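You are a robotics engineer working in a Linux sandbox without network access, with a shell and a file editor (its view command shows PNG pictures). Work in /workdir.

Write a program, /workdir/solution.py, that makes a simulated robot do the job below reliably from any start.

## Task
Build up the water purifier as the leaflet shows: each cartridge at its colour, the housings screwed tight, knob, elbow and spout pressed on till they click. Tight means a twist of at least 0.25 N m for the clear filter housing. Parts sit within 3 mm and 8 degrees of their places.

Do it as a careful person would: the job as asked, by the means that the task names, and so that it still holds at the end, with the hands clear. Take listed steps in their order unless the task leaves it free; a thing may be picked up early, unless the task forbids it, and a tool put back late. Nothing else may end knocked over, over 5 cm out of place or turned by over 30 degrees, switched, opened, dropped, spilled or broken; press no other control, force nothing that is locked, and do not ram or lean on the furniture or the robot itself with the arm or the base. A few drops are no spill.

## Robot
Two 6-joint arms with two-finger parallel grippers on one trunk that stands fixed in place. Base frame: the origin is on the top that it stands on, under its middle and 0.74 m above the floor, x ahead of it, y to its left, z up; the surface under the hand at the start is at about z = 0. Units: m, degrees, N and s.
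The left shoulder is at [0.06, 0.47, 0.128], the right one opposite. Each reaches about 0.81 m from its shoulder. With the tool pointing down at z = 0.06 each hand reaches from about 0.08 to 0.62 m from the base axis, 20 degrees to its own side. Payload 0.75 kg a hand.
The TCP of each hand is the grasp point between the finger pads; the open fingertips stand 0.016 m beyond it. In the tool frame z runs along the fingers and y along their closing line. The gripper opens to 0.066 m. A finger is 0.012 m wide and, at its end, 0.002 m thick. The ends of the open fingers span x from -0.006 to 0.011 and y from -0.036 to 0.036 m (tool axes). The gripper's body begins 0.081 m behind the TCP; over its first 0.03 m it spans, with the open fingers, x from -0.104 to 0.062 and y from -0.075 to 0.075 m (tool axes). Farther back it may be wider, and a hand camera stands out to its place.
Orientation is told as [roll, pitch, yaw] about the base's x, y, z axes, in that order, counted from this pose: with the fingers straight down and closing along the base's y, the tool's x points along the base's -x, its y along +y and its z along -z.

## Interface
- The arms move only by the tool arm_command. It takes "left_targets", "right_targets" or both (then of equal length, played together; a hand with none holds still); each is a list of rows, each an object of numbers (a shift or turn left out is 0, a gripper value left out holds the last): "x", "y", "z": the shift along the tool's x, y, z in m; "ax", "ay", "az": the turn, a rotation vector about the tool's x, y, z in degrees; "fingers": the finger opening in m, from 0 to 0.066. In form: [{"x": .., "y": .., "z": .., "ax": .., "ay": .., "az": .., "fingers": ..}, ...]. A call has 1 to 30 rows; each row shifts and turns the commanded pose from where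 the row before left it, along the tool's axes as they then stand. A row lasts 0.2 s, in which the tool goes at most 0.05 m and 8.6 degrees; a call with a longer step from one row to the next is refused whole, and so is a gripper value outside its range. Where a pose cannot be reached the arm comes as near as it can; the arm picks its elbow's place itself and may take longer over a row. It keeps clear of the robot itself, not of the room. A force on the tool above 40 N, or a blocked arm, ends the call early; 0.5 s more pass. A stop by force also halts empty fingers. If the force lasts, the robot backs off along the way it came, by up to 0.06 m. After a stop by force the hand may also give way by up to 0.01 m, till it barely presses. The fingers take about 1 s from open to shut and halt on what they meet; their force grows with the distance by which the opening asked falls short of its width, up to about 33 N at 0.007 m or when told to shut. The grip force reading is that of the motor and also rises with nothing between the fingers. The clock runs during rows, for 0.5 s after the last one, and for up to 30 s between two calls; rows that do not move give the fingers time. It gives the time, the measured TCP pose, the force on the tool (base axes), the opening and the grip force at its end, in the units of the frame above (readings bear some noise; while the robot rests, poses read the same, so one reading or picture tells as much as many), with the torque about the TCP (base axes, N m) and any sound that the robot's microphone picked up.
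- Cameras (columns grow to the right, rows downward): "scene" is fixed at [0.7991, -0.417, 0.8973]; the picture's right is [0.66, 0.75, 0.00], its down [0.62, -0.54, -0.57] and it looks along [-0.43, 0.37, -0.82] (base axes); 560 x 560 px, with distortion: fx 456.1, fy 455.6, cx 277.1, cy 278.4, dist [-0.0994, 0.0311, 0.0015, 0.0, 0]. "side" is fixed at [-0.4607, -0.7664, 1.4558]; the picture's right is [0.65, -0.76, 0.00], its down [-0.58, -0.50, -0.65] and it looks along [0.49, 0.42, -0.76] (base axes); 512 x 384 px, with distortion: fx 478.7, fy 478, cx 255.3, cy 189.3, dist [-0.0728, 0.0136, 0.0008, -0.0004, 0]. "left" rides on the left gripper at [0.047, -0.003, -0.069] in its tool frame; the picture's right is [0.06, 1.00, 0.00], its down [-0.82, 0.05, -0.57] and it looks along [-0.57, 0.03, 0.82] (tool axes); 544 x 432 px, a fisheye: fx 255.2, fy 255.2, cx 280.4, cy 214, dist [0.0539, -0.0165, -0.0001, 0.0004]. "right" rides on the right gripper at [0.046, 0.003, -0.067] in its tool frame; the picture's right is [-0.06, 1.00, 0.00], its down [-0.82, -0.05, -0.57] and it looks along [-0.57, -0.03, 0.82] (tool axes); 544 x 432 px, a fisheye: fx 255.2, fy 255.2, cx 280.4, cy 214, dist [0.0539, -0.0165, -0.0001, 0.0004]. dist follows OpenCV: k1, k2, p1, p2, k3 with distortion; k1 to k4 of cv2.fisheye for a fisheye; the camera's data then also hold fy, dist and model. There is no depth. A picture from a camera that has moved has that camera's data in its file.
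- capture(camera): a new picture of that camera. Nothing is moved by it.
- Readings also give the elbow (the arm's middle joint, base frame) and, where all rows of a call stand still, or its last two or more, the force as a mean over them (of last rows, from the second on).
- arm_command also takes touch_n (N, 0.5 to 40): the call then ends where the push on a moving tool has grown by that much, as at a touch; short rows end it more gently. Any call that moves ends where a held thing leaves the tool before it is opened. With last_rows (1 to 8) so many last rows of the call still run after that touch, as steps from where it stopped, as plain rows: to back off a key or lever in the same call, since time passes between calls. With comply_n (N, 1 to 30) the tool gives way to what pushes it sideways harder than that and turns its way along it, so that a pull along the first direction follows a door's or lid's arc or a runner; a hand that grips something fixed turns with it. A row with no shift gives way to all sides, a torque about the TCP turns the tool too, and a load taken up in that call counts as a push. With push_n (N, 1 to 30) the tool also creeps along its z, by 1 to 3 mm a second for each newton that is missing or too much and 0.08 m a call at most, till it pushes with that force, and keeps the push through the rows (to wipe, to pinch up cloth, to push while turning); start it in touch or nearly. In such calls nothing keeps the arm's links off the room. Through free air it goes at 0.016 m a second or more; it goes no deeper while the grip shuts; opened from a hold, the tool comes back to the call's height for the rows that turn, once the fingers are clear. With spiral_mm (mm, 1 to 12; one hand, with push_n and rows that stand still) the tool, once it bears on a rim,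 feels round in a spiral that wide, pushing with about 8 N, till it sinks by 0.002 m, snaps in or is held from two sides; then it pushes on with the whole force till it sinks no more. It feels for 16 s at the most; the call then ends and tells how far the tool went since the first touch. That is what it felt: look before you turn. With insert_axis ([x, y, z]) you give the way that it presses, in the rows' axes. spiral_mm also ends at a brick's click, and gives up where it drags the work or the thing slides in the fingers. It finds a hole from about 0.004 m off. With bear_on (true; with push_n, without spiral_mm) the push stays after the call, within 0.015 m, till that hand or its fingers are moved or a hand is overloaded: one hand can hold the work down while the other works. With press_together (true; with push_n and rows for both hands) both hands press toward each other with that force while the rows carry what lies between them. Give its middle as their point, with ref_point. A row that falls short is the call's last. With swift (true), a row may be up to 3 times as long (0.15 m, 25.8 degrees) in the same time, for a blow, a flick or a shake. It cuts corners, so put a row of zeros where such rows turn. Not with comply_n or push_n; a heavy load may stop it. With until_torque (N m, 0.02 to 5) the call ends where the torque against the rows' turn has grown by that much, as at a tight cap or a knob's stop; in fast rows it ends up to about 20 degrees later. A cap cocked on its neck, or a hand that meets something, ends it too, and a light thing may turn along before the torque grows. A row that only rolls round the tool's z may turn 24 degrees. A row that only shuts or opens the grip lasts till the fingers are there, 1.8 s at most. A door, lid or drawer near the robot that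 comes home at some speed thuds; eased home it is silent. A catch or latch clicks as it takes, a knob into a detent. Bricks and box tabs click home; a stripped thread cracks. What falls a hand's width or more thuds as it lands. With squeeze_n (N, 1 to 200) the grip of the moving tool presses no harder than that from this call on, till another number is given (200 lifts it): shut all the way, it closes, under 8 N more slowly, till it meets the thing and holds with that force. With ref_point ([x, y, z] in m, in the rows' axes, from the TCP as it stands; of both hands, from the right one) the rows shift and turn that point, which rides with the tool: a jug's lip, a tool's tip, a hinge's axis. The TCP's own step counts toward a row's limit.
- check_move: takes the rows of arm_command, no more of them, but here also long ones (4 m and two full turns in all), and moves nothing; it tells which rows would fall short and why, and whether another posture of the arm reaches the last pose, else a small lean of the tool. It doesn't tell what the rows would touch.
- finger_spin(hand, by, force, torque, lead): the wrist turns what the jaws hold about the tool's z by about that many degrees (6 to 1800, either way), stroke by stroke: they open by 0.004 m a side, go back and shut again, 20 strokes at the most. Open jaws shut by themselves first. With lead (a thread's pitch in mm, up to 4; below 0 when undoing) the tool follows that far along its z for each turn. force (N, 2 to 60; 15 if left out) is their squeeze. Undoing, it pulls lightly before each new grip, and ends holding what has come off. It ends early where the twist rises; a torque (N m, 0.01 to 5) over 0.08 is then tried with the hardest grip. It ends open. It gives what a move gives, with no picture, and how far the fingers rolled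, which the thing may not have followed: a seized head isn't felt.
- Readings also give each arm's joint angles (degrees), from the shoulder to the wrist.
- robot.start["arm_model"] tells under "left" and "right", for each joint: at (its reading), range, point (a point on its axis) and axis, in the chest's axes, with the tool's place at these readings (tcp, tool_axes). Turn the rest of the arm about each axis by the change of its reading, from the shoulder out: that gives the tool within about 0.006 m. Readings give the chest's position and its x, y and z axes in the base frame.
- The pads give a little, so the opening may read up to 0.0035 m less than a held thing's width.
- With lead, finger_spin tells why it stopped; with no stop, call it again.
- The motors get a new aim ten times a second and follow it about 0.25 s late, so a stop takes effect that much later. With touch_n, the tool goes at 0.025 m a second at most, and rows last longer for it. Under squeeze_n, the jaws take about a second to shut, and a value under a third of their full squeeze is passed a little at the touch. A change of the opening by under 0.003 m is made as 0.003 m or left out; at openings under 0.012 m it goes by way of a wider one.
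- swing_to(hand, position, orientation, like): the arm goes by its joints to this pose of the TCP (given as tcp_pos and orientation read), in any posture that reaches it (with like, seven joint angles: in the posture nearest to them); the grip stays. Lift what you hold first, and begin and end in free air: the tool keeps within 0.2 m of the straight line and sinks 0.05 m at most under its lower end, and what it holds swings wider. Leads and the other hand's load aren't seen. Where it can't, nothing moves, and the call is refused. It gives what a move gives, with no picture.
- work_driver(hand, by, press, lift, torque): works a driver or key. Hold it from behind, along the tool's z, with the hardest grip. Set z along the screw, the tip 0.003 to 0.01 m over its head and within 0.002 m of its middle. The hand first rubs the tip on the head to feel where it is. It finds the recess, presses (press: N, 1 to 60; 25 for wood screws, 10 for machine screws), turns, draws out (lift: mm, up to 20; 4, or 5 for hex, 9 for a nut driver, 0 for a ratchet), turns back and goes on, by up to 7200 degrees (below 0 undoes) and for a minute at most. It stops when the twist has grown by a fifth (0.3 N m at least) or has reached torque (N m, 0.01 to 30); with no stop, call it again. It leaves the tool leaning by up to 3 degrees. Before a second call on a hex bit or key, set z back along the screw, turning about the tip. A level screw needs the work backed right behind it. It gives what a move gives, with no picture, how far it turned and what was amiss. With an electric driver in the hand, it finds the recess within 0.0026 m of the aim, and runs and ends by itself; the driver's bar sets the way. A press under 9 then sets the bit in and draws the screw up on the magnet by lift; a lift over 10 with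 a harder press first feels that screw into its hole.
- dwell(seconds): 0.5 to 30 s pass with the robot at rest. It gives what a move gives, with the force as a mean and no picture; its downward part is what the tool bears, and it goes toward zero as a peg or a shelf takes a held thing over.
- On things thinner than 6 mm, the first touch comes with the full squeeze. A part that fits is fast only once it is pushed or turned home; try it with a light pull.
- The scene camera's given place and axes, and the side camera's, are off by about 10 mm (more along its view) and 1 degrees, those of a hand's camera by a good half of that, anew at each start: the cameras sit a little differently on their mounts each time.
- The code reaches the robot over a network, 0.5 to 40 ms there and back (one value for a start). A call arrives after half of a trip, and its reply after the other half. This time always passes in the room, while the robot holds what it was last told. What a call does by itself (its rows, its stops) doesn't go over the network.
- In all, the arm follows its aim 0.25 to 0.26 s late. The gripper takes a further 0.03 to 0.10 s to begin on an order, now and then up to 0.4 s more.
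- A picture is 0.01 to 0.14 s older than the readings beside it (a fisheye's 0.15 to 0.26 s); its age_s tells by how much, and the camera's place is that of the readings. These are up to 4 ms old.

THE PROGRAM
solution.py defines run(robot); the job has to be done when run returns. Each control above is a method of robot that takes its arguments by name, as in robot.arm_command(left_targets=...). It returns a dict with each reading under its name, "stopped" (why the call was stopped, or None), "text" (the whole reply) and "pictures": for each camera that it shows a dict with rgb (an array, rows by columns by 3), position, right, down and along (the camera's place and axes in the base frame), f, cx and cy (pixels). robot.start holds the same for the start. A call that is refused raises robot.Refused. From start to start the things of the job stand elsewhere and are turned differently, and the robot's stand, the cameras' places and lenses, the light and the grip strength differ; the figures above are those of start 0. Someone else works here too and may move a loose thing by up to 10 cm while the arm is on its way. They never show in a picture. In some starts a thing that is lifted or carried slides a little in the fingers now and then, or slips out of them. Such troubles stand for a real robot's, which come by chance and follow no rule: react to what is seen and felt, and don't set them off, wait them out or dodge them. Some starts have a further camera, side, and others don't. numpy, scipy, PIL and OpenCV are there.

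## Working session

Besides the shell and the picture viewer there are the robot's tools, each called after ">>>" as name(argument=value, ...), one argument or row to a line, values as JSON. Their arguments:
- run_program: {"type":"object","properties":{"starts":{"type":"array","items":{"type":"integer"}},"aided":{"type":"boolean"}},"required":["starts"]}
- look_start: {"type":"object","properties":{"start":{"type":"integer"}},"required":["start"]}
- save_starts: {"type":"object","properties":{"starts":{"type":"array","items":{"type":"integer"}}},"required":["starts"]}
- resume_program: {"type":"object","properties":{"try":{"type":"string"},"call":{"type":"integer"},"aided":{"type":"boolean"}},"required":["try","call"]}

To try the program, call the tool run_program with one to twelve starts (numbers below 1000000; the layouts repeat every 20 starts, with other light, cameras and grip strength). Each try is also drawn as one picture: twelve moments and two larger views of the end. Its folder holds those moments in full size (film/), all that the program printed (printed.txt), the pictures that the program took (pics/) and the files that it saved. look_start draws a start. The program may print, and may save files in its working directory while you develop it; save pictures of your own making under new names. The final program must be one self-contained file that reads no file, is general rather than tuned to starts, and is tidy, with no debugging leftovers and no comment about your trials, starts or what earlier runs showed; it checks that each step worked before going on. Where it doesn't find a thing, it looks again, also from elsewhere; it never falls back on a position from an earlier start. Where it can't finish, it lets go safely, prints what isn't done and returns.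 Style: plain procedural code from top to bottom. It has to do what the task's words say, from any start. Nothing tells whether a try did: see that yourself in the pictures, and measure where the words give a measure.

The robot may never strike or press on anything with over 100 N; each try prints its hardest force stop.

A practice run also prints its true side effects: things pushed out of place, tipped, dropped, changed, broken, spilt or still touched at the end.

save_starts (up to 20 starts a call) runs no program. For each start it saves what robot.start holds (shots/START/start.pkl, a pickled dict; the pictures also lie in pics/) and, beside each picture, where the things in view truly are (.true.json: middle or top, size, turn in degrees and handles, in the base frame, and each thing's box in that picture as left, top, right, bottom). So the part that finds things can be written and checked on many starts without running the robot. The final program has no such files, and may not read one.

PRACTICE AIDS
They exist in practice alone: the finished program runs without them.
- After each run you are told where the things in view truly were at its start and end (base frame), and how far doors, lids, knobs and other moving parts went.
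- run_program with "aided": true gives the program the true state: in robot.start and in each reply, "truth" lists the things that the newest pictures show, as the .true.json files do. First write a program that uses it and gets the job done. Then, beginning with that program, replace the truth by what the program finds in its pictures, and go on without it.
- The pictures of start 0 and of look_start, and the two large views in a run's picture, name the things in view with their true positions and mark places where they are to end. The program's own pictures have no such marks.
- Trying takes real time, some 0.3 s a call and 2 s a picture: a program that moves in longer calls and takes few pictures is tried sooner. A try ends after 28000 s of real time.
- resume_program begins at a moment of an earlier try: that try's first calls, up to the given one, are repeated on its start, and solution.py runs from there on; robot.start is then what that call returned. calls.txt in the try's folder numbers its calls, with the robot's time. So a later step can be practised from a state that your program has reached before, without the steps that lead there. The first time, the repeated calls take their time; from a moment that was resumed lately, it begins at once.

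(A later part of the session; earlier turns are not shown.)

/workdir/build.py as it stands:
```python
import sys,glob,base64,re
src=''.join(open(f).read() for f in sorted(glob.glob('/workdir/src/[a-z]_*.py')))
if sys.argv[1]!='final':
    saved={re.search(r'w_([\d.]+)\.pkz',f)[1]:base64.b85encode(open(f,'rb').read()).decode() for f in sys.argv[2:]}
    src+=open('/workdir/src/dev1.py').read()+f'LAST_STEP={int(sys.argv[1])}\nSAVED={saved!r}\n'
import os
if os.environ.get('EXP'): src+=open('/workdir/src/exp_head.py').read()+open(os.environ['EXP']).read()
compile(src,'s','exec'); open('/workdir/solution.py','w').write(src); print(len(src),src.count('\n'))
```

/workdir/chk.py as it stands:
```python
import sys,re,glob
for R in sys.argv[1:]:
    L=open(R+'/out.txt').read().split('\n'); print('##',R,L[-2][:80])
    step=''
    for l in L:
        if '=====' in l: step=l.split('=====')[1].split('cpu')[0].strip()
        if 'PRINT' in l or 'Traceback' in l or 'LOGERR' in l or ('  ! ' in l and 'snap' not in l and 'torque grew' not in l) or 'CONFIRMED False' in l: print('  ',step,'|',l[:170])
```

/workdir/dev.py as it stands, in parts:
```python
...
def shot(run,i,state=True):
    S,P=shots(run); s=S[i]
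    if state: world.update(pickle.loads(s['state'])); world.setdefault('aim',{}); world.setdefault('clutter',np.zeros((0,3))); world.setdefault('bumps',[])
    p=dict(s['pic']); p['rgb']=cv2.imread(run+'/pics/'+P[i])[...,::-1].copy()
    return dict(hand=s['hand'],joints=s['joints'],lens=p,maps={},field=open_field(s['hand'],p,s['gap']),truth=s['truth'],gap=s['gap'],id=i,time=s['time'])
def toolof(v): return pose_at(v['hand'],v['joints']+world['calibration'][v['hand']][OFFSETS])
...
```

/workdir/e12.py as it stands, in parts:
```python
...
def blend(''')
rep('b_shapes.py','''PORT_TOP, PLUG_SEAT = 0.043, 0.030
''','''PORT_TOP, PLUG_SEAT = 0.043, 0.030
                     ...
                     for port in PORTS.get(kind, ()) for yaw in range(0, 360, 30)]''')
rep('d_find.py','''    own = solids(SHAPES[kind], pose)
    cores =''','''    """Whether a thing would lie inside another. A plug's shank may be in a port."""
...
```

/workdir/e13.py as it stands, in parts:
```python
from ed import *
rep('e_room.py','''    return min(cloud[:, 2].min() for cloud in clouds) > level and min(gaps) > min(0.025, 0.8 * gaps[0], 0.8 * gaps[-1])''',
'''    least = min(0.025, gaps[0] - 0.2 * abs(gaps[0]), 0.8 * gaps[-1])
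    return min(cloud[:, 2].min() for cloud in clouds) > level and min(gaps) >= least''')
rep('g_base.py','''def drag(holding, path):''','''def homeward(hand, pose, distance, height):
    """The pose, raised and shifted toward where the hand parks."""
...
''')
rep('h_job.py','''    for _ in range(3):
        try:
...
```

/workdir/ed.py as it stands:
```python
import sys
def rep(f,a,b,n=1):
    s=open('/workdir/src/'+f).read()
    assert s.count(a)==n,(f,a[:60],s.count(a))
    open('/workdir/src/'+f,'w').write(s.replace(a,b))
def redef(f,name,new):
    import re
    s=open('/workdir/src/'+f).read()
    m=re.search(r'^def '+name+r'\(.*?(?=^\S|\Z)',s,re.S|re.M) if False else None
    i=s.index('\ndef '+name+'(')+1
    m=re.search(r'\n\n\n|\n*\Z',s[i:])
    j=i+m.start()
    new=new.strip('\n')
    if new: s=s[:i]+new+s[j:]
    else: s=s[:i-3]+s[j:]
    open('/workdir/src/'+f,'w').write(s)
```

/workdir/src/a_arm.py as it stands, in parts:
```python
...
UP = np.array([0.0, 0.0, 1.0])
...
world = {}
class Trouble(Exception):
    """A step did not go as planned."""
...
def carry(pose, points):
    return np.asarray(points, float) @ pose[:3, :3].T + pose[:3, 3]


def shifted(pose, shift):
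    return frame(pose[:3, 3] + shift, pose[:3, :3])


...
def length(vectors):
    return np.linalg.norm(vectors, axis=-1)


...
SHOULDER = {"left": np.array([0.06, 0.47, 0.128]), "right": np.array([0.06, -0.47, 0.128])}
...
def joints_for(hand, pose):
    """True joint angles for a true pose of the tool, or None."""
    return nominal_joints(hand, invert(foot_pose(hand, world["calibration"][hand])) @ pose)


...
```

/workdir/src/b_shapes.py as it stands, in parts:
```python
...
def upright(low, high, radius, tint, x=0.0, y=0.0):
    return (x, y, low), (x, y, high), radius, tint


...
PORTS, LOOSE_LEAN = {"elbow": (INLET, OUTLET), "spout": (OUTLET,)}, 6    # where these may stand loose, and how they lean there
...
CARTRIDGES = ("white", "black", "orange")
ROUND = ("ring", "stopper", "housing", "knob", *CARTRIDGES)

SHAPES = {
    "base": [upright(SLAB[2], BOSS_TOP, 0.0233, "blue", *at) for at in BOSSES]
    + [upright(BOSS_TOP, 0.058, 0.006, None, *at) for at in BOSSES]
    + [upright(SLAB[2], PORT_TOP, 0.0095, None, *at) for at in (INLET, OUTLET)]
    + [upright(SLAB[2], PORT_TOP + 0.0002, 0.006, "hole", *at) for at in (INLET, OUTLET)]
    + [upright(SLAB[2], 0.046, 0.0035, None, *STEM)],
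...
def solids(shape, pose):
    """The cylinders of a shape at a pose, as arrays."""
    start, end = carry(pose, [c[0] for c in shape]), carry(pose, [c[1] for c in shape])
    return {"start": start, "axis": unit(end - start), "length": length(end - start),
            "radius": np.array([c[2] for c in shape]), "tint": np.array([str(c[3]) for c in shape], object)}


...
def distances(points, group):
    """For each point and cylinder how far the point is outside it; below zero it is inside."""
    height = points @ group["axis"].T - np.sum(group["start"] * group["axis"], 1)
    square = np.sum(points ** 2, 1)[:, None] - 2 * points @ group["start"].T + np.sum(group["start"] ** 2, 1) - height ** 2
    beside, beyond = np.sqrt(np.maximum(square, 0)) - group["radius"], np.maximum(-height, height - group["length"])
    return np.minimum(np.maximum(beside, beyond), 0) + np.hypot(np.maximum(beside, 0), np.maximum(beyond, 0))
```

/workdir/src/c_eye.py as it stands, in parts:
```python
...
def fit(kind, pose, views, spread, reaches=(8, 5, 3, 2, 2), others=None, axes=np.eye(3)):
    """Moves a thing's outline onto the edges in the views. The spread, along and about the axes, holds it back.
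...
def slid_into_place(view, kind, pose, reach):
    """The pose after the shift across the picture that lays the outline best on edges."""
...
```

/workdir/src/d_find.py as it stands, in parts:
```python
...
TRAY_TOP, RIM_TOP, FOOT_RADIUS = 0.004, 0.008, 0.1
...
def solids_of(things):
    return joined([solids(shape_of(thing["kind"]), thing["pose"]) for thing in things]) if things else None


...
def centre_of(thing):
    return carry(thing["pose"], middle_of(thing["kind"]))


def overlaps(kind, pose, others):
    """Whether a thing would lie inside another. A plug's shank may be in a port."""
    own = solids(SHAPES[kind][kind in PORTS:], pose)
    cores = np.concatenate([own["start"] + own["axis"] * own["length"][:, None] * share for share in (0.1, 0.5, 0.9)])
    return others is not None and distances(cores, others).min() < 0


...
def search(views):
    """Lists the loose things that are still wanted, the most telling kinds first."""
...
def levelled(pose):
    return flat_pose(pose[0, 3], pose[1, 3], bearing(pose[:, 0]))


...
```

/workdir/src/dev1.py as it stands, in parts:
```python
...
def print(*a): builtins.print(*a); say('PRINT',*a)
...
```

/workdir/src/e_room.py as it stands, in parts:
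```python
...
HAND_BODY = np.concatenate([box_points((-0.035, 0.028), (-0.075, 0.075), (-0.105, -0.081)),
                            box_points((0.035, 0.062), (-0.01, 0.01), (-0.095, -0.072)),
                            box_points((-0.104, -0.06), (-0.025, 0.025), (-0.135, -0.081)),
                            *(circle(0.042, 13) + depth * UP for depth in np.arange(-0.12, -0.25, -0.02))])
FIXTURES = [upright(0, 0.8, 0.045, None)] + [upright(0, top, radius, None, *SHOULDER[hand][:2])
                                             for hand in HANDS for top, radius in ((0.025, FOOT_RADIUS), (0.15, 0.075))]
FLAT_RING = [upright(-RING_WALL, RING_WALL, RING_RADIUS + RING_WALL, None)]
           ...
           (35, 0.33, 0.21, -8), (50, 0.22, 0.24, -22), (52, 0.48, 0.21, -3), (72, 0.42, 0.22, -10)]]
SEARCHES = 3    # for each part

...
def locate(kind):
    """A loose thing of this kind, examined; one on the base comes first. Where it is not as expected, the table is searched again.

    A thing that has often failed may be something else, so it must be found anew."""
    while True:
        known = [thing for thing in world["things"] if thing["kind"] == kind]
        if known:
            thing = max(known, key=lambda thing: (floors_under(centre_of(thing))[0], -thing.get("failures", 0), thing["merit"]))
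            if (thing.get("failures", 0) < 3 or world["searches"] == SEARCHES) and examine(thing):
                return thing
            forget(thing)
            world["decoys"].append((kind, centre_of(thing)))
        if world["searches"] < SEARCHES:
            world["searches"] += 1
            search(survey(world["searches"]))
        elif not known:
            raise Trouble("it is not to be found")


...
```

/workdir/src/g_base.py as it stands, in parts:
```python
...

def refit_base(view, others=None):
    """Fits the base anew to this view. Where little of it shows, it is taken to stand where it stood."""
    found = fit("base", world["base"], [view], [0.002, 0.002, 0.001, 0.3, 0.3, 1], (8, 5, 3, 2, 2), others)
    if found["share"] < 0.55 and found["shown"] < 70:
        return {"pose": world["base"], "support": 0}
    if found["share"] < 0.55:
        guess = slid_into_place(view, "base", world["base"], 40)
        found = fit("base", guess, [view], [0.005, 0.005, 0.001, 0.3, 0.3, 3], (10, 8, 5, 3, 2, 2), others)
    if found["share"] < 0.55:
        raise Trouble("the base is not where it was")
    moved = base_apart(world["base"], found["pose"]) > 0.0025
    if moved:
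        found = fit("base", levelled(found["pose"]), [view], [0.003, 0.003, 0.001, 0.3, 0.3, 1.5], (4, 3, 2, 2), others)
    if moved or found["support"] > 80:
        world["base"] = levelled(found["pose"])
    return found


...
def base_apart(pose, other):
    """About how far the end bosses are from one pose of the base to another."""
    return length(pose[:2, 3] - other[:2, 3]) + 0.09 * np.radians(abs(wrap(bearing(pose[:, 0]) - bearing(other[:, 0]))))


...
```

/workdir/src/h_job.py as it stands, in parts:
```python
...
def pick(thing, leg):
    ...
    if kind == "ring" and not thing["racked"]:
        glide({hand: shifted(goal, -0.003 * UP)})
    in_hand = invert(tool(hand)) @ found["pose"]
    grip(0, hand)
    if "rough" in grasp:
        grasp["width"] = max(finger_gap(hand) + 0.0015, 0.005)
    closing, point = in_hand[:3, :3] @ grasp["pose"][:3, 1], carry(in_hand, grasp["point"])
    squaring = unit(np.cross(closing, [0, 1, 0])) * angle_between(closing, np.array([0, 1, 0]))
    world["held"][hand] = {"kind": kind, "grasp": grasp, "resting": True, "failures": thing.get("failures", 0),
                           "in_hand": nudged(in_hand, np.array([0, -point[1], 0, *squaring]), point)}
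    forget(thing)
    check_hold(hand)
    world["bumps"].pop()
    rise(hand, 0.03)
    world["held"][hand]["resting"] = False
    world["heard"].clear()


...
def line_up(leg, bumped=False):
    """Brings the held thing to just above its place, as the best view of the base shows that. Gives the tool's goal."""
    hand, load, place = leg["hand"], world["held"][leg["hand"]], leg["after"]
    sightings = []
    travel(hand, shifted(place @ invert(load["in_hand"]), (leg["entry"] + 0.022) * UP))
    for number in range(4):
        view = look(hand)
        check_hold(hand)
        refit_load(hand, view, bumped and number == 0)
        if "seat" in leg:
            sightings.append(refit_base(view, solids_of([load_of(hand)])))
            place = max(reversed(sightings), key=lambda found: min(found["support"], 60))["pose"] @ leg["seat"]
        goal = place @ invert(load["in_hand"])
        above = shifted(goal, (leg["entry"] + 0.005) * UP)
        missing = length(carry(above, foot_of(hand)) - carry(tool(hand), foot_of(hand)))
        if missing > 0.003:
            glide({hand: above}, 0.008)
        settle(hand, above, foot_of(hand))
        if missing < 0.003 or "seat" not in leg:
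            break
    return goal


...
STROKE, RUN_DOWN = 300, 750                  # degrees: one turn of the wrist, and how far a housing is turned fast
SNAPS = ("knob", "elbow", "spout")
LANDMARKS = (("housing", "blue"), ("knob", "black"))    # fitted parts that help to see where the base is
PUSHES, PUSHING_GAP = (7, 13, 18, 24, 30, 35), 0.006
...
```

```bash
cd /workdir && python3 - <<'E'
from ed import *
redef('g_base.py','refit_base','''def refit_base(view, others=None):
    """Fits the base anew to this view. Where little of it shows, or only dimly, it is taken to stand where it stood."""
    found = near = fit("base", world["base"], [view], [0.002, 0.002, 0.001, 0.3, 0.3, 1], (8, 5, 3, 2, 2), others)
    if near["share"] < 0.55 and near["shown"] >= 70:
        guess = slid_into_place(view, "base", world["base"], 40)
        found = fit("base", guess, [view], [0.005, 0.005, 0.001, 0.3, 0.3, 3], (10, 8, 5, 3, 2, 2), others)
        if found["share"] < 0.55 and near["share"] < 0.35:
            raise Trouble("the base is not where it was")
    if found["share"] < 0.55:
        return {"pose": world["base"], "support": 0}
    moved = base_apart(world["base"], found["pose"]) > 0.0025
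    if moved:
        found = fit("base", levelled(found["pose"]), [view], [0.003, 0.003, 0.001, 0.3, 0.3, 1.5], (4, 3, 2, 2), others)
    if moved or found["support"] > 80:
        world["base"] = levelled(found["pose"])
    return found
''')
rep('h_job.py','''    world["held"][hand]["resting"] = False
    world["heard"].clear()''','''    world["held"][hand].update(resting=False, failures=min(thing["failures"], DOUBTFUL - 1))
    world["heard"].clear()''')
rep('h_job.py','''"failures": thing.get("failures", 0),
''','''"failures": thing["failures"],
''')
rep('e_room.py','''SEARCHES = 3    # for each part''','''SEARCHES, DOUBTFUL = 3, 3    # the searches for each part, and after how many failures a thing may be something else''')
rep('e_room.py','''thing.get("failures", 0) < 3 or''','''thing.get("failures", 0) < DOUBTFUL or''')
rep('e_room.py','''    A thing that has often failed may be something else, so it must be found anew."""''','''    A doubtful thing must be found anew."""''')
rep('d_find.py','''    """Whether a thing would lie inside another. A plug's shank may be in a port."""
    own = solids(SHAPES[kind][kind in PORTS:], pose)''','''    """Whether a thing would lie inside another. A plug's shank may be in a port, and the knob on its stem."""
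    own = solids(SHAPES[kind][kind in SNAPS:], pose)''')
rep('h_job.py','''SNAPS = ("knob", "elbow", "spout")
''','')
rep('b_shapes.py','''ROUND = ("ring", "stopper", "housing", "knob", *CARTRIDGES)
''','''ROUND, SNAPS = ("ring", "stopper", "housing", "knob", *CARTRIDGES), ("knob", "elbow", "spout")
''')
E
cat > t105.py <<'E'
exec(open('dev.py').read())
R='runs/053_start102'
for a in (173,191,211):
    V=[shot(R,i) for i in range(a,a+18)]
    search(V); print([(t['kind'],round(t['merit'],2),(centre_of(t)*1e3).round().tolist()) for t in world['things']])
for i in (158,164,171):
    v=shot(R,i); h=v['hand']; o=solids_of([{'kind':'knob','pose':toolof(v)@world['held'][h]['in_hand']}]) if h in world['held'] else solids_of([t for t in world['things'] if t['kind']=='knob'])
    r=refit_base(v,o); print(r['support'],r.get('share'))
E
python3 t105.py; grep -n "===== stopper 3" -A16 runs/053_start102/out.txt | cut -c1-200;  grep -n "===== housing 3" -A12 runs/053_start102/out.txt | cut -c1-200; sed -n 1,22p runs/053_start131/out.txt | cut -c1-170
```

```text
[('elbow', np.float32(0.72), [358.0, -274.0, 11.0]), ('spout', np.float32(0.24), [307.0, -219.0, 72.0]), ('knob', np.float64(0.21), [247.0, -45.0, 45.0])]
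[('elbow', np.float32(0.73), [358.0, -274.0, 12.0]), ('spout', np.float32(0.33), [306.0, -211.0, 72.0]), ('knob', np.float64(0.16), [247.0, -45.0, 45.0])]
[('elbow', np.float32(0.72), [358.0, -274.0, 12.0]), ('spout', np.float32(0.24), [310.0, -225.0, 72.0]), ('knob', np.float64(0.21), [247.0, -45.0, 45.0])]
0 None
0 None
0 None
137: 595.3 ===== stopper 3 cpu 60 calls 449 pics 116
138- 601.9  examine #116 True stopper [363.7 395.5  12.5] y-0 t3 | err [ 6.2 -1.8 -0.5] y-147.0 t0 share 0.93  
139- 601.9  plan left cost 1.0 final True tilts 3 0 point [ 0.   0.  13.5]
140- 607.1 PRINT stopper 3: it is no longer where it was seen
141- 612.9   base #119 (0.98, 56) 57 d [-0.3  0.1 -0.5] -0.4
142- 612.9 seek base [250.5   0.3] -5.1 | true [250.   2.] -4
143- 625.6  examine #122 True stopper [357.1 302.6  13. ] y-0 t1 | err [ 4.6 -1.7  0. ] y-147.0 t0 share 1.00  
144- 625.6  plan left cost 2.0 final True tilts 15 15 point [ 0.   0.  13.5]
145- 633.5  picked #124 ('stopper', 0.95, 38) stopper [358.  303.5  41.2] y-45 t1 | err [ 4.5 -1.8 -0.8] y-147.0 t0 g 0.0302
146- 638.3   load #125 [(1.0, 27), (1.0, 28), (0.0, 0)] d [-0.5  0.2  0.1] [ 0.3 -1.2 -0.1]
147- 638.3   base #125 (0.82, 32) 39 d [-0.6  0.9 -0.3] -0.2
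148- 641.4   load #126 [(0.95, 20), (0.95, 21), (0.14, 5)] d [0.  0.1 0.1] [ 0.2 -0.2 -0. ]
149- 641.4   base #126 (0.84, 26) 31 d [-0.7  0.4 -0.4] -0.0
150- 641.4  lined up onbase [ 87.5  29.1 144.2] t0.2 | true [ 88.2  29.2 144. ] y-163 t1 z[0.134, 0.153]
151- 642.6  lowered onbase [ 88.1  28.6 137.9] t0.3 | true [ 88.2  29.2 137. ] y-163 t1 z[0.128, 0.147] F[0.3, -0.5, 4.6] T[0.2, 0.23, -0.02] g0.0302
152- 643.7   bear 7 [-0.9  2.5  0.8] F[-4.3, 5.9, 6.3] T[-0.25, -0.18, 0.01] g0.0302 [0.126, 0.146]
153- 644.8   bear 13 [-1.8  4.2 -0.3] F[-0.1, -1.8, 16.2] T[-0.11, 0.06, 0.05] g0.0302 [0.125, 0.145]
222: 955.9 ===== housing 3 cpu 66 calls 675 pics 143
223- 965.2  examine #143 True housing [ 347.  -487.    27.2] y-10 t90 | err [-6.4 -2.3 -0.8] y-8.0 t90 share 0.83  
224- 965.2  plan right cost 2.8 final True tilts 33 60 point [ 0.  0. 82.]
225- 974.2   text right hand out of reach, approached as far as the arm can: row 5 (row 5: the arm would meet the robot's body; short by 0.007 m and 0.0 degrees)
226- 974.2 PRINT housing 3: something is in the fingers' way
227- 980.1   base #146 (0.81, 87) 107 d [ 0.5 -0.7 -0.4] -0.1
228- 980.1 seek base [250.9  -1.4] -5.2 | true [250.   2.] -4
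229- 986.8  examine #147 True housing [ 346.7 -487.    27.6] y169 t89 | err [-7.2 -1.6 -0.4] y-8.0 t90 share 0.85  
230- 986.8  plan right cost 4.1 final True tilts 33 60 point [ 0.  0. 60.]
231-1000.1  picked #149 ('housing', 0.85, 92) housing [ 344.2 -485.6   55.5] y85 t89 | err [-8.7 -1.2 -1.5] y24.0 t90 g 0.0536
232-1009.1   load #150 [(0.81, 56), (0.75, 52), (0.45, 27)] d [ 1.2 -0.1  0.1] [ 0.1  0.1 -0.2]
233-1009.1   base #150 (0.83, 5) 6 d [ 0.5  0.  -0.2] -0.1
234-1014.3   load #151 [(0.74, 51), (0.72, 49), (0.32, 19)] d [ 0.4 -0.   0.1] [ 0.  -0.5 -0. ]
 119.2 calibrated 19 norm 6.5 base [330.1  32.3] 57.3 | true [334.  31.] 58
 119.2 search #0 hous0.7:0.40@[ 372. -348.] hous1:0.34@[ 424. -275.] hous0.7:0.26@[ 375. -197.] oran1:0.60@[464. 425.] whit1:0.56@[399. 336.] blac1:0.42@[437. 228.] ring1
 119.2 places [250.  15.   0.] [250.  -0.] -5
 119.2 drag plan 11 11
 147.5   base #38 (0.93, 113) 122 d [ 0.2 -0.2  0.1] -0.1
 158.8   ! arm_command stopped in row 1 (right hand): the held thing left the tool; the commanded pose is now the measured one 
 163.6 PRINT moving the base: stopped in row 1 (right hand): the held thing left the tool; the commanded pose is now the measured one
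 168.5   base #39 (0.99, 189) 191 d [4.  1.7 0.7] 2.6
 168.5 seek base [254.   17.2] 27.0 | true [258.  16.] 27
 168.5 drag plan 5 5
 177.0   base #40 (0.9, 90) 100 d [-0.2 -0.1 -0.3] 0.0
 187.5   ! arm_command stopped in row 1 (right hand): the held thing left the tool; the commanded pose is now the measured one 
 192.5 PRINT moving the base: stopped in row 1 (right hand): the held thing left the tool; the commanded pose is now the measured one
 197.3   base #41 (1.0, 170) 170 d [-8.3  0.3 -0.4] -1.4
 197.3 seek base [248.6   1.8] -4.1 | true [252.   0.] -4
 230.7 calibrated 27 norm 6.5 base [247.8   1.9] -4.1 | true [252.   0.] -4
 278.6 search #50 hous0.7:0.39@[ 372. -347.] hous1:0.35@[ 424. -275.] hous0.7:0.28@[ 374. -197.] oran1:0.61@[464. 425.] whit1:0.60@[399. 337.] blac1:0.44@[437. 228.] ring
 298.9 labels ['white', 'black', 'orange']
 298.9 ===== sealing ring 1 cpu 48 calls 189 pics 69
 309.3  examine #69 True ring [256.8 248.9  14.2] y89 t1 | err [ 0.9 -0.   1.2] y-90.0 t0 share 0.95 True 
 309.3  plan left cost 3.6 final True tilts 1 10 point [  0. -26.   0.]
 319.8  picked #71 ('ring', 0.96, 27) ring [256.4 248.4  41.5] y-90 t1 | err [ 1.5 -0.6 -0.5] y-89.0 t1 g 0.0038
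```

```bash
cd /workdir && cat > t106.py <<'E'
exec(open('dev.py').read())
import re
np.set_printoptions(precision=1)
def info(R,i):
    v=shot(R,i); h=v['hand']
    if h in world['held']: return
    t=min([t for t in world['things'] if t['kind']=='housing'],key=lambda t:length(centre_of(t)-toolof(v)[:3,3]))
    P=toolof(v)
    for dz in (0,):
        G=shifted(P,(centre_of(t)[2]+0.003-P[2,3])*UP); q=joints_for(h,G); pts=carry(G,HAND_BODY)
        print(R[5:],i,'tcp',G[:3,3]*1e3,'q',q,'nearest body to shoulder axis',(length(pts[:,:2]-SHOULDER[h][:2]).min()*1e3).round(),'at',pts[np.argmin(length(pts[:,:2]-SHOULDER[h][:2]))]*1e3, 'fixt',(distances(pts,solids(FIXTURES,np.eye(4))).min()*1e3).round())
info('runs/052_start106',267);info('runs/052_start106',271);info('runs/053_start102',145);info('runs/053_start102',149)
E
python3 t106.py; grep -h "meet the robot" runs/0[345]*/out.txt | cut -c1-180 | head -20; grep -c "meet the robot" runs/0[345]*/out.txt | grep -v ":0"
```

```text
052_start106 267 tcp [ 308.3 -476.3   29.1] q [  17.8  -15.3  156.6  -58.3   29.4 -107.6] nearest body to shoulder axis 93.0 at [ 152.  -459.7   99.4] fixt 18.0
052_start106 271 tcp [ 329.9 -480.    29.2] q [  14.5  -11.6  153.1  -59.1   27.3 -110.1] nearest body to shoulder axis 114.0 at [ 173.5 -464.9   99.7] fixt 39.0
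053_start102 145 tcp [ 318.8 -481.2   30.2] q [  16.6  -13.2  155.1  -59.9   28.9 -106.5] nearest body to shoulder axis 102.0 at [ 162.1 -462.7   99.2] fixt 27.0
053_start102 149 tcp [ 339.9 -486.5   30.6] q [-14.4 -12.2 154.   60.5  18.1 123.4] nearest body to shoulder axis 122.0 at [ 180.  -490.8   90.7] fixt 47.0
1083.9   text right hand out of reach, approached as far as the arm can: row 3 (row 3: the arm would meet the robot's body; short by 0.003 m and 0.0 degrees)
1439.2   text right hand out of reach, approached as far as the arm can: row 3 (row 3: the arm would meet the robot's body; short by 0.004 m and 0.0 degrees)
 974.2   text right hand out of reach, approached as far as the arm can: row 5 (row 5: the arm would meet the robot's body; short by 0.007 m and 0.0 degrees)
runs/031_start66/out.txt:1
runs/052_start106/out.txt:1
runs/053_start102/out.txt:1
```

```bash
cd /workdir && python3 - <<'E'
from ed import *
rep('e_room.py','''FIXTURES = [upright(0, 0.8, 0.045, None)] + [upright(0, top, radius, None, *SHOULDER[hand][:2])
                                             for hand in HANDS for top, radius in ((0.025, FOOT_RADIUS), (0.15, 0.075))]''',
'''FIXTURES = [upright(0, 0.8, 0.045, None)] + [upright(0, 0.15, FOOT_RADIUS + 0.008, None, *SHOULDER[hand][:2]) for hand in HANDS]''')
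E
python3 build.py 15
```

```text
119144 2311
```

>>> run_program(
  starts=[107,114,115,116,122],
  aided=true,
)

```text
start 107: the program ran to its end; ended at 1399 s after 1153 calls; force stops 0; side effects: none; picture: runs/054_start107/film.png
truly, at the start (base frame, m): purifier base middle [0.305, -0.07, 0.029], turned 170.0 degrees; red sealing ring middle [0.26, 0.323, 0.013], turned -90.0 degrees; white filter cartridge middle [0.401, 0.249, 0.047], turned -157.0 degrees; blue cartridge stopper middle [0.337, 0.194, 0.013], turned 167.0 degrees; red sealing ring middle [0.26, 0.235, 0.013], turned -90.0 degrees; black filter cartridge middle [0.43, 0.147, 0.047], turned -90.0 degrees; blue cartridge stopper middle [0.328, 0.262, 0.013], turned 52.0 degrees; red sealing ring middle [0.26, 0.147, 0.013], turned -90.0 degrees; orange filter cartridge middle [0.464, 0.348, 0.047], turned -36.0 degrees; blue cartridge stopper middle [0.345, 0.147, 0.013], turned -90.0 degrees; clear filter housing middle [0.43, -0.287, 0.061], turned -90.0 degrees; clear filter housing middle [0.4, -0.37, 0.032], turned -26.0 degrees; clear filter housing middle [0.399, -0.451, 0.032], turned -177.0 degrees; blue inlet elbow middle [0.323, -0.4, 0.022], turned -90.0 degrees; black flow knob middle [0.295, -0.549, 0.01], turned 71.0 degrees; swan neck spout middle [0.309, -0.305, 0.076], turned -90.0 degrees
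truly, at the end (base frame, m): purifier base middle [0.245, 0.001, 0.029], turned -5.0 degrees; red sealing ring middle [0.334, 0.021, 0.032], turned -48.0 degrees; white filter cartridge middle [0.159, 0.036, 0.087], turned 152.0 degrees; blue cartridge stopper middle [0.159, 0.036, 0.13], turned 161.0 degrees; red sealing ring middle [0.247, 0.028, 0.032], turned -62.0 degrees; black filter cartridge middle [0.248, 0.029, 0.087], turned -79.0 degrees; blue cartridge stopper middle [0.335, 0.021, 0.13], turned -43.0 degrees; red sealing ring middle [0.159, 0.036, 0.032], turned -65.0 degrees; orange filter cartridge middle [0.335, 0.021, 0.087], turned -71.0 degrees; blue cartridge stopper middle [0.247, 0.029, 0.13], turned 161.0 degrees; clear filter housing middle [0.16, 0.036, 0.091], turned -40.0 degrees; clear filter housing middle [0.335, 0.021, 0.091], turned -125.0 degrees; clear filter housing middle [0.247, 0.029, 0.091], turned 90.0 degrees; blue inlet elbow middle [0.128, -0.045, 0.048], turned -7.0 degrees; black flow knob middle [0.241, -0.043, 0.044], turned -174.0 degrees; swan neck spout middle [0.35, -0.075, 0.095], turned -7.0 degrees
moving the base: a hand has missed its boss
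The purifier is built up.

start 114: the program ran to its end; ended at 1474 s after 1295 calls; force stops 0; side effects: none; picture: runs/054_start114/film.png
truly, at the start (base frame, m): purifier base middle [0.404, 0.072, 0.029], turned -88.0 degrees; red sealing ring middle [0.31, 0.473, 0.013], turned -90.0 degrees; white filter cartridge middle [0.521, 0.393, 0.047], turned -152.0 degrees; blue cartridge stopper middle [0.434, 0.329, 0.013], turned 49.0 degrees; red sealing ring middle [0.31, 0.385, 0.013], turned -90.0 degrees; black filter cartridge middle [0.457, 0.269, 0.047], turned 83.0 degrees; blue cartridge stopper middle [0.387, 0.44, 0.013], turned 71.0 degrees; red sealing ring middle [0.31, 0.297, 0.013], turned -90.0 degrees; orange filter cartridge middle [0.504, 0.48, 0.047], turned -121.0 degrees; blue cartridge stopper middle [0.514, 0.07, 0.009], turned -95.0 degrees; clear filter housing middle [0.48, -0.137, 0.061], turned -90.0 degrees; clear filter housing middle [0.457, -0.213, 0.032], turned -172.0 degrees; clear filter housing middle [0.48, -0.313, 0.061], turned -90.0 degrees; blue inlet elbow middle [0.386, -0.294, 0.012], turned 157.0 degrees; black flow knob middle [0.17, -0.384, 0.01], turned 55.0 degrees; swan neck spout middle [0.359, -0.155, 0.076], turned -90.0 degrees
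truly, at the end (base frame, m): purifier base middle [0.242, 0.002, 0.029], turned -3.0 degrees; red sealing ring middle [0.244, 0.03, 0.032], turned 108.0 degrees; white filter cartridge middle [0.155, 0.035, 0.087], turned 129.0 degrees; blue cartridge stopper middle [0.155, 0.035, 0.13], turned -59.0 degrees; red sealing ring middle [0.331, 0.026, 0.032], turned 177.0 degrees; black filter cartridge middle [0.243, 0.03, 0.087], turned 64.0 degrees; blue cartridge stopper middle [0.331, 0.025, 0.13], turned -38.0 degrees; red sealing ring middle [0.155, 0.034, 0.032], turned -59.0 degrees; orange filter cartridge middle [0.331, 0.025, 0.087], turned -170.0 degrees; blue cartridge stopper middle [0.243, 0.03, 0.13], turned 21.0 degrees; clear filter housing middle [0.243, 0.03, 0.091], turned -53.0 degrees; clear filter housing middle [0.331, 0.025, 0.091], turned -83.0 degrees; clear filter housing middle [0.155, 0.035, 0.091], turned -38.0 degrees; blue inlet elbow middle [0.127, -0.048, 0.048], turned -3.0 degrees; black flow knob middle [0.239, -0.042, 0.044], turned -54.0 degrees; swan neck spout middle [0.35, -0.071, 0.095], turned -2.0 degrees
sealing ring 3: it does not sit right
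elbow: it does not stand in its place
The purifier is built up.

start 115: the program ran to its end; ended at 1538 s after 1335 calls; force stops 0; side effects: none; picture: runs/054_start115/film.png
truly, at the start (base frame, m): purifier base middle [0.32, 0.005, 0.029], turned -165.0 degrees; red sealing ring middle [0.26, 0.373, 0.013], turned -90.0 degrees; white filter cartridge middle [0.419, 0.259, 0.047], turned -96.0 degrees; blue cartridge stopper middle [0.374, 0.391, 0.013], turned 126.0 degrees; red sealing ring middle [0.26, 0.285, 0.013], turned -90.0 degrees; black filter cartridge middle [0.43, 0.197, 0.047], turned -90.0 degrees; blue cartridge stopper middle [0.36, 0.301, 0.013], turned -135.0 degrees; red sealing ring middle [0.26, 0.197, 0.013], turned -90.0 degrees; orange filter cartridge middle [0.433, 0.397, 0.047], turned 162.0 degrees; blue cartridge stopper middle [0.345, 0.197, 0.013], turned -90.0 degrees; clear filter housing middle [0.397, -0.236, 0.032], turned -29.0 degrees; clear filter housing middle [0.43, -0.325, 0.061], turned -90.0 degrees; clear filter housing middle [0.43, -0.413, 0.061], turned -90.0 degrees; blue inlet elbow middle [0.346, -0.303, 0.012], turned -149.0 degrees; black flow knob middle [0.295, -0.403, 0.014], turned 158.0 degrees; swan neck spout middle [0.309, -0.255, 0.076], turned -90.0 degrees
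truly, at the end (base frame, m): purifier base middle [0.254, 0.003, 0.029], turned -5.0 degrees; red sealing ring middle [0.345, 0.023, 0.032], turned -46.0 degrees; white filter cartridge middle [0.169, 0.038, 0.087], turned -101.0 degrees; blue cartridge stopper middle [0.345, 0.022, 0.13], turned -13.0 degrees; red sealing ring middle [0.256, 0.03, 0.032], turned -66.0 degrees; black filter cartridge middle [0.257, 0.03, 0.087], turned -79.0 degrees; blue cartridge stopper middle [0.169, 0.039, 0.13], turned -156.0 degrees; red sealing ring middle [0.169, 0.038, 0.032], turned -62.0 degrees; orange filter cartridge middle [0.345, 0.022, 0.087], turned 123.0 degrees; blue cartridge stopper middle [0.257, 0.03, 0.13], turned -170.0 degrees; clear filter housing middle [0.345, 0.022, 0.091], turned -127.0 degrees; clear filter housing middle [0.169, 0.039, 0.091], turned -88.0 degrees; clear filter housing middle [0.257, 0.03, 0.091], turned -39.0 degrees; blue inlet elbow middle [0.138, -0.043, 0.048], turned -3.0 degrees; black flow knob middle [0.25, -0.041, 0.044], turned -132.0 degrees; swan neck spout middle [0.36, -0.074, 0.095], turned -6.0 degrees
moving the base: stopped in row 4 (right hand): the held thing left the tool; the commanded pose is now the measured one
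elbow: stopped (right hand): the held thing left the tool; the commanded pose is now the measured one
The purifier is built up.

start 116: the program ran to its end; ended at 1396 s after 1187 calls; force stops 0; side effects: none; picture: runs/054_start116/film.png
truly, at the start (base frame, m): purifier base middle [0.332, -0.089, 0.029], turned 157.0 degrees; red sealing ring middle [0.26, 0.323, 0.013], turned -90.0 degrees; white filter cartridge middle [0.445, 0.26, 0.047], turned 174.0 degrees; blue cartridge stopper middle [0.335, 0.359, 0.013], turned 29.0 degrees; red sealing ring middle [0.26, 0.235, 0.013], turned -90.0 degrees; black filter cartridge middle [0.451, 0.068, 0.043], turned -31.0 degrees; blue cartridge stopper middle [0.323, 0.237, 0.013], turned 166.0 degrees; red sealing ring middle [0.26, 0.147, 0.013], turned -90.0 degrees; orange filter cartridge middle [0.426, 0.337, 0.047], turned -176.0 degrees; blue cartridge stopper middle [0.342, 0.129, 0.013], turned 33.0 degrees; clear filter housing middle [0.405, -0.276, 0.061], turned -85.0 degrees; clear filter housing middle [0.412, -0.363, 0.061], turned -85.0 degrees; clear filter housing middle [0.406, -0.463, 0.032], turned -16.0 degrees; blue inlet elbow middle [0.34, -0.404, 0.012], turned 109.0 degrees; black flow knob middle [0.235, -0.441, 0.014], turned -69.0 degrees; swan neck spout middle [0.286, -0.304, 0.076], turned -85.0 degrees
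truly, at the end (base frame, m): purifier base middle [0.242, -0.001, 0.029], turned -4.0 degrees; red sealing ring middle [0.331, 0.02, 0.032], turned -48.0 degrees; white filter cartridge middle [0.156, 0.033, 0.087], turned 140.0 degrees; blue cartridge stopper middle [0.244, 0.027, 0.13], turned -6.0 degrees; red sealing ring middle [0.243, 0.027, 0.032], turned -67.0 degrees; black filter cartridge middle [0.244, 0.027, 0.087], turned 71.0 degrees; blue cartridge stopper middle [0.331, 0.021, 0.13], turned 11.0 degrees; red sealing ring middle [0.155, 0.033, 0.032], turned -63.0 degrees; orange filter cartridge middle [0.332, 0.021, 0.087], turned 149.0 degrees; blue cartridge stopper middle [0.155, 0.033, 0.13], turned -135.0 degrees; clear filter housing middle [0.244, 0.027, 0.091], turned -33.0 degrees; clear filter housing middle [0.156, 0.033, 0.091], turned -78.0 degrees; clear filter housing middle [0.331, 0.021, 0.091], turned -126.0 degrees; blue inlet elbow middle [0.126, -0.049, 0.048], turned -4.0 degrees; black flow knob middle [0.239, -0.045, 0.044], turned -117.0 degrees; swan neck spout middle [0.349, -0.075, 0.095], turned -4.0 degrees
stopper 1: it is no longer where it was seen
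The purifier is built up.

start 122: the program ran to its end; ended at 1418 s after 1197 calls; force stops 0; side effects: none; picture: runs/054_start122/film.png
truly, at the start (base frame, m): purifier base middle [0.324, 0.024, 0.029], turned -163.0 degrees; red sealing ring middle [0.26, 0.423, 0.013], turned -90.0 degrees; white filter cartridge middle [0.42, 0.34, 0.047], turned -173.0 degrees; blue cartridge stopper middle [0.357, 0.399, 0.013], turned -147.0 degrees; red sealing ring middle [0.26, 0.335, 0.013], turned -90.0 degrees; black filter cartridge middle [0.43, 0.247, 0.047], turned -90.0 degrees; blue cartridge stopper middle [0.36, 0.321, 0.013], turned -26.0 degrees; red sealing ring middle [0.26, 0.247, 0.013], turned -90.0 degrees; orange filter cartridge middle [0.43, 0.423, 0.047], turned -90.0 degrees; blue cartridge stopper middle [0.388, 0.177, 0.009], turned -94.0 degrees; clear filter housing middle [0.43, -0.187, 0.061], turned -90.0 degrees; clear filter housing middle [0.43, -0.275, 0.061], turned -90.0 degrees; clear filter housing middle [0.353, -0.482, 0.028], turned -8.0 degrees; blue inlet elbow middle [0.36, -0.266, 0.012], turned -82.0 degrees; black flow knob middle [0.246, -0.346, 0.014], turned 79.0 degrees; swan neck spout middle [0.309, -0.205, 0.076], turned -90.0 degrees
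truly, at the end (base frame, m): purifier base middle [0.249, 0.009, 0.029], turned -4.0 degrees; red sealing ring middle [0.34, 0.03, 0.032], turned -63.0 degrees; white filter cartridge middle [0.164, 0.043, 0.087], turned 122.0 degrees; blue cartridge stopper middle [0.339, 0.029, 0.13], turned 164.0 degrees; red sealing ring middle [0.251, 0.036, 0.032], turned -64.0 degrees; black filter cartridge middle [0.251, 0.036, 0.087], turned -80.0 degrees; blue cartridge stopper middle [0.164, 0.043, 0.13], turned -75.0 degrees; red sealing ring middle [0.163, 0.042, 0.032], turned -60.0 degrees; orange filter cartridge middle [0.339, 0.03, 0.087], turned -125.0 degrees; blue cartridge stopper middle [0.251, 0.037, 0.13], turned -91.0 degrees; clear filter housing middle [0.251, 0.037, 0.091], turned -72.0 degrees; clear filter housing middle [0.164, 0.043, 0.091], turned -61.0 degrees; clear filter housing middle [0.339, 0.03, 0.091], turned -84.0 degrees; blue inlet elbow middle [0.134, -0.038, 0.048], turned -4.0 degrees; black flow knob middle [0.246, -0.035, 0.044], turned 59.0 degrees; swan neck spout middle [0.355, -0.066, 0.095], turned -7.0 degrees
moving the base: stopped in row 1 (right hand): the held thing left the tool; the commanded pose is now the measured one
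The purifier is built up.
```

```bash
cd /workdir && rm -rf src_bak_054 && cp -r src src_bak_054 && python3 chk.py runs/054_* | cut -c1-170; echo; grep "===== sealing ring 3" -A32 runs/054_start114/out.txt | cut -c1-190; echo; grep "===== elbow" -A50 runs/054_start114/out.txt | cut -c1-190
```

```text
## runs/054_start107 1398.8 END cpu 90 calls 976 pics 175
    |  170.7 PRINT moving the base: a hand has missed its boss
   elbow | 1303.2   ! arm_command stopped in row 1 (right hand): the held thing left the tool; the commanded pose is now the measured one 
   spout | 1398.8 PRINT The purifier is built up.
## runs/054_start114 1473.9 END cpu 94 calls 1104 pics 190
   sealing ring 3 |  396.1  CONFIRMED False ('holder', 0.13, 10) onbase [90.1 28.3 41.3] t15.8 | true [89.7 26.7 40. ] y-32 t16 z[0.027, 0.053]
   sealing ring 3 |  396.1 PRINT sealing ring 3: it does not sit right
   elbow | 1342.4 PRINT elbow: it does not stand in its place
   spout | 1473.9 PRINT The purifier is built up.
## runs/054_start115 1538.4 END cpu 116 calls 1128 pics 207
    |  161.5   ! arm_command stopped in row 4 (right hand): the held thing left the tool; the commanded pose is now the measured one 
    |  166.2 PRINT moving the base: stopped in row 4 (right hand): the held thing left the tool; the commanded pose is now the measured one
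   elbow | 1319.1   ! swing_to stopped (right hand): the held thing left the tool; the commanded pose is now the measured one 
   elbow | 1319.1 PRINT elbow: stopped (right hand): the held thing left the tool; the commanded pose is now the measured one
   elbow | 1396.3   ! arm_command stopped in row 1 (right hand): the held thing left the tool; the commanded pose is now the measured one 
   spout | 1538.4 PRINT The purifier is built up.
## runs/054_start116 1396.1 END cpu 95 calls 1010 pics 177
   stopper 1 |  553.3 PRINT stopper 1: it is no longer where it was seen
   spout | 1396.1 PRINT The purifier is built up.
## runs/054_start122 1418.4 END cpu 95 calls 1019 pics 178
    |  166.4   ! arm_command stopped in row 1 (right hand): the held thing left the tool; the commanded pose is now the measured one 
    |  171.2 PRINT moving the base: stopped in row 1 (right hand): the held thing left the tool; the commanded pose is now the measured one
   spout | 1418.4 PRINT The purifier is built up.

 353.1 ===== sealing ring 3 cpu 54 calls 234 pics 79
 360.9  examine #79 True ring [315.1 383.6  14.3] y89 t0 | err [ 3.1 -0.1  1.3] y-90.0 t0 share 0.99 True 
 360.9  plan left cost 3.6 final True tilts 0 10 point [  0. -26.   0.]
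 370.2  picked #81 ('ring', 0.97, 33) ring [316.3 383.2  44. ] y-91 t0 | err [ 3.4 -0.6  1. ] y-90.0 t0 g 0.0039
 376.1   load #82 [(0.96, 23)] d [ 1.1 -0.5  0.3] [ 0.1 -0.9  0. ]
 376.1   base #82 (0.89, 50) 56 d [ 0.3  0.3 -0.9] 0.0
 381.1   load #83 [(1.0, 24)] d [ 0.  -0.1 -0.4] [0.3 0.1 0. ]
 381.1   base #83 (0.88, 46) 52 d [ 0.2  0.2 -1. ] 0.0
 382.7  lined up onbase [90.1 29.8 67.4] t9.9 | true [90.7 27.8 65. ] y-33 t10 z[0.057, 0.074]
 389.9  released onbase [90.9 28.5 45.9] t9.9 | true [89.7 26.7 40. ] y-32 t16 z[0.027, 0.053]
 390.9   base #84 (0.73, 40) 55 d [-0.   0.5 -0.7] -0.1
 396.1  examine #85 True ring [338.8  22.6  41.3] y-49 t16 | err [ 0.9 -0.2  1.3] y-35.0 t16 share 0.84  
 396.1   sits False [2.1 0.3 9.1] 16
 396.1  CONFIRMED False ('holder', 0.13, 10) onbase [90.1 28.3 41.3] t15.8 | true [89.7 26.7 40. ] y-32 t16 z[0.027, 0.053]
 396.1 PRINT sealing ring 3: it does not sit right
 401.1   base #87 (0.92, 94) 102 d [-0.   0.2 -0.6] 0.2
 401.1 seek base [246.9   0.9] -3.9 | true [245.   2.] -3
 407.2  examine #88 True ring [338.5  22.7  41.8] y20 t16 | err [ 0.6 -0.3  1.8] y-35.0 t16 share 0.85 True 
 407.2   sits False [ 1.9 -0.1  9.6] 16
 407.2  plan left cost 5.5 final True tilts 16 10 point [  0. -26.   0.]
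 418.4  picked #90 ('ring', 0.96, 27) ring [337.1  23.4  72.2] y-95 t16 | err [ 1.2 -0.5  0.2] y-36.0 t16 g 0.0039
 422.1   load #91 [(1.0, 26)] d [ 0.2  0.5 -0.3] [ 1.  -2.2  0. ]
 422.1   base #91 (0.79, 33) 42 d [-0.1  0.2 -1. ] -0.3
 425.6   load #92 [(1.0, 26)] d [ 0.1  0.2 -0.5] [0.1 0.1 0. ]
 425.6   base #92 (0.73, 32) 44 d [-0.   0.  -0.9] -0.0
 425.6  lined up onbase [85.8 26.1 66.3] t9.7 | true [85.8 25.5 65. ] y178 t11 z[0.056, 0.075]
 432.8  released onbase [88.5 27.6 45.3] t10.0 | true [87.7 27.6 32. ] y-180 t0 z[0.03, 0.035]
 433.9   base #93 (0.84, 32) 38 d [-0.2 -0.1 -0.8] 0.1
 433.9   sits False [0.2 0.5 3. ] 1
 438.9  examine #94 True ring [336.5  23.6  34.5] y116 t2 | err [ 0.6 -0.3  2.5] y177.0 t0 share 0.88  
 438.9   sits True [-0.1  0.7  2.3] 2
 438.9  CONFIRMED True ('holder', 0.22, 10) onbase [87.9 28.7 34.5] t2.3 | true [87.7 27.6 32. ] y-180 t0 z[0.03, 0.035]
 438.9 ===== cartridge 1 cpu 59 calls 309 pics 96

1270.1 ===== elbow cpu 76 calls 943 pics 163
1278.7   holders [[441.0, 254.0, 11.0], [386.0, -252.0, 11.0], [397.0, -208.0, 11.0], [402.0, -246.0, 11.0], [373.0, -199.0, 11.0]]
1278.7  examine #163 True elbow [ 384.3 -295.4   12.1] y131 t92 | err [-3.3 -0.4  0.1] y157.0 t90 share 0.97  
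1278.7  plan right cost 5.5 final True tilts 32 60 point [  0. -12.  27.]
1295.6  picked #165 ('elbow', 0.84, 43) elbow [ 383.8 -296.9   38.8] y125 t93 | err [-2.8 -1.  -1.2] y175.0 t87 g 0.0396
1302.7   load #166 [(0.51, 22), (0.4, 17), (0.14, 6)] d [ 0.8 -0.1 -0.9] [-0.2  0.8  0.5]
1302.7   base #166 (0.0, 0) 0.0 d [0. 0. 0.] 0.0
1307.2   load #167 [(0.37, 16), (0.32, 14), (0.18, 7)] d [0. 0. 0.] [0. 0. 0.]
1307.2   base #167 (0.0, 0) 0.0 d [0. 0. 0.] 0.0
1307.2  lined up onbase [-117.6  -56.5   66.2] t0.1 | true [-116.2  -56.2   66. ] y-38 t13 z[0.045, 0.086]
1315.1   load #168 [(0.56, 24), (0.26, 11), (0.07, 3), (0.54, 22), (0.56, 24), (0.56, 23), (0.42, 19)] d [-0.1 -0.2 -0.7] [-0.1  0.6  0.4]
1315.1   base #168 (0.0, 0) 0.0 d [0. 0. 0.] 0.0
1319.6   load #169 [(0.35, 15), (0.3, 13), (0.12, 4)] d [0. 0. 0.] [0. 0. 0.]
1319.6   base #169 (0.0, 0) 0.0 d [0. 0. 0.] 0.0
1320.5  lined up onbase [-117.9  -56.2   67.5] t0.1 | true [-117.3  -55.2   67. ] y-38 t14 z[0.046, 0.087]
1325.2  lowered onbase [-119.3  -54.4   52.4] t0.9 | true [-117.3  -54.2   52. ] y-38 t9 z[0.032, 0.071] F[-1.7, -3.4, 8.8] T[-0.08, -0.03, 0.07] g0.039
1328.2  released onbase [-119.3  -54.4   52.4] t0.9 | true [-120.3  -54.4   49. ] y-39 t5 z[0.029, 0.069]
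1329.2   turn -23.9 onbase [-119.3  -54.4   52.4] t0.9 | true [-120.3  -54.4   49. ] y-39 t5 z[0.029, 0.069]
1329.2   base #170 (0.0, 0) 0.0 d [0. 0. 0.] 0.0
1329.2   sits False [-8.8  1.6  1. ] [  4.3  -0.  -37.8]
1342.4   holders [[441.0, 254.0, 11.0], [386.0, -252.0, 11.0], [397.0, -208.0, 11.0], [402.0, -246.0, 11.0], [373.0, -199.0, 11.0]]
1342.4  examine #171 True elbow [119.8 -47.8  49.2] y-42 t4 | err [-0.7 -0.9  0.2] y-42.0 t5 share 0.94  
1342.4   sits False [-8.6  1.3  1.2] [  3.9  -0.7 -38.8]
1342.4  placed False ('holder', 0.14, 6) onbase [-120.6  -56.2   49.2] t3.9 | true [-120.3  -54.4   49. ] y-39 t5 z[0.029, 0.069]
1342.4 PRINT elbow: it does not stand in its place
1351.5   base #173 (0.82, 111) 135 d [ 0.6 -0.1 -0.5] 0.1
1351.5 seek base [244.1   1. ] -3.3 | true [242.   2.] -3
1360.3   holders [[441.0, 254.0, 11.0], [386.0, -252.0, 11.0], [397.0, -208.0, 11.0], [402.0, -246.0, 11.0], [373.0, -199.0, 11.0]]
1360.3  examine #174 True elbow [120.  -47.9  48.8] y-42 t4 | err [-1.1 -0.9 -0.2] y-42.0 t5 share 0.91  
1360.3   sits False [-9.   1.5  0.8] [  3.7  -0.5 -38.3]
1360.3  plan right cost 2.0 final True tilts 19 15 point [ 0.  0. 27.]
1371.0  picked #176 ('elbow', 0.88, 36) elbow [118.4 -47.1  84.2] y-42 t3 | err [-1.8 -0.1  0.2] y-41.0 t5 g 0.0165
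1373.4   load #177 [(0.94, 15), (0.94, 17), (0.05, 1)] d [ 0.2 -0.3  0.2] [-0.2 -0.2 -0.1]
1373.4   base #177 (0.92, 81) 88 d [0.1 0.1 0.4] -0.0
1378.7   load #178 [(0.87, 13), (0.44, 7), (0.19, 4)] d [0.  0.  0.1] [-0.  -0.4 -0.1]
1378.7   base #178 (0.94, 68) 72 d [0.4 0.1 0.4] 0.0
1380.4  lined up onbase [-111.7  -57.8   67.4] t0.0 | true [-112.2  -56.    67. ] y1 t1 z[0.048, 0.085]
1384.4  lowered onbase [-112.1  -58.    50.5] t0.5 | true [-112.2  -56.    50. ] y1 t2 z[0.031, 0.069] F[-2.5, -5.9, 3.0] T[-0.34, 0.12, -0.09] g0.0165
1387.8  released onbase [-112.1  -58.    50.5] t0.5 | true [-113.2  -57.    49. ] y-1 t5 z[0.029, 0.069]
1388.8   turn 0.3 onbase [-112.1  -58.    50.5] t0.5 | true [-113.2  -57.    49. ] y-1 t5 z[0.029, 0.069]
1388.8   base #179 (0.96, 75) 78 d [0.6 0.1 0. ] -0.1
1388.8   sits True [-1.4 -1.1  0.2] [ 1.  -3.1 -1. ]
1388.8  placed True ('elbow', 0.7, 28) onbase [-111.9  -57.5   49. ] t0.0 | true [-113.2  -57.    49. ] y-1 t5 z[0.029, 0.069]
1391.8   base #180 (0.94, 65) 69 d [0.2 0.4 0.2] -0.3
1405.9   holders [[441.0, 254.0, 11.0], [386.0, -252.0, 11.0], [397.0, -208.0, 11.0], [402.0, -246.0, 11.0], [373.0, -199.0, 11.0]]
1405.9  examine #181 True elbow [129.3 -50.9  49. ] y-4 t5 | err [ 0. -1. -0.] y-3.0 t5 share 0.94  
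1405.9   sits True [ 0.3 -1.1  1. ] [ 4.5  1.7 -1. ]
1405.9   turn -0.9 onbase [-111.7  -58.6   49. ] t4.9 | true [-112.2  -56.9   49. ] y0 t5 z[0.029, 0.069]
1414.1   bear 7 [-2.   0.3  1.9] F[-0.9, -0.6, 7.1] T[0.36, -0.13, 0.02] g0.007 [0.03, 0.068]
1415.0   bear 13 [-3.   0.4  1.7] F[-2.3, -4.5, 14.8] T[0.36, -0.12, 0.0] g0.007 [0.029, 0.068]
1416.0   ! arm_command  snap
```

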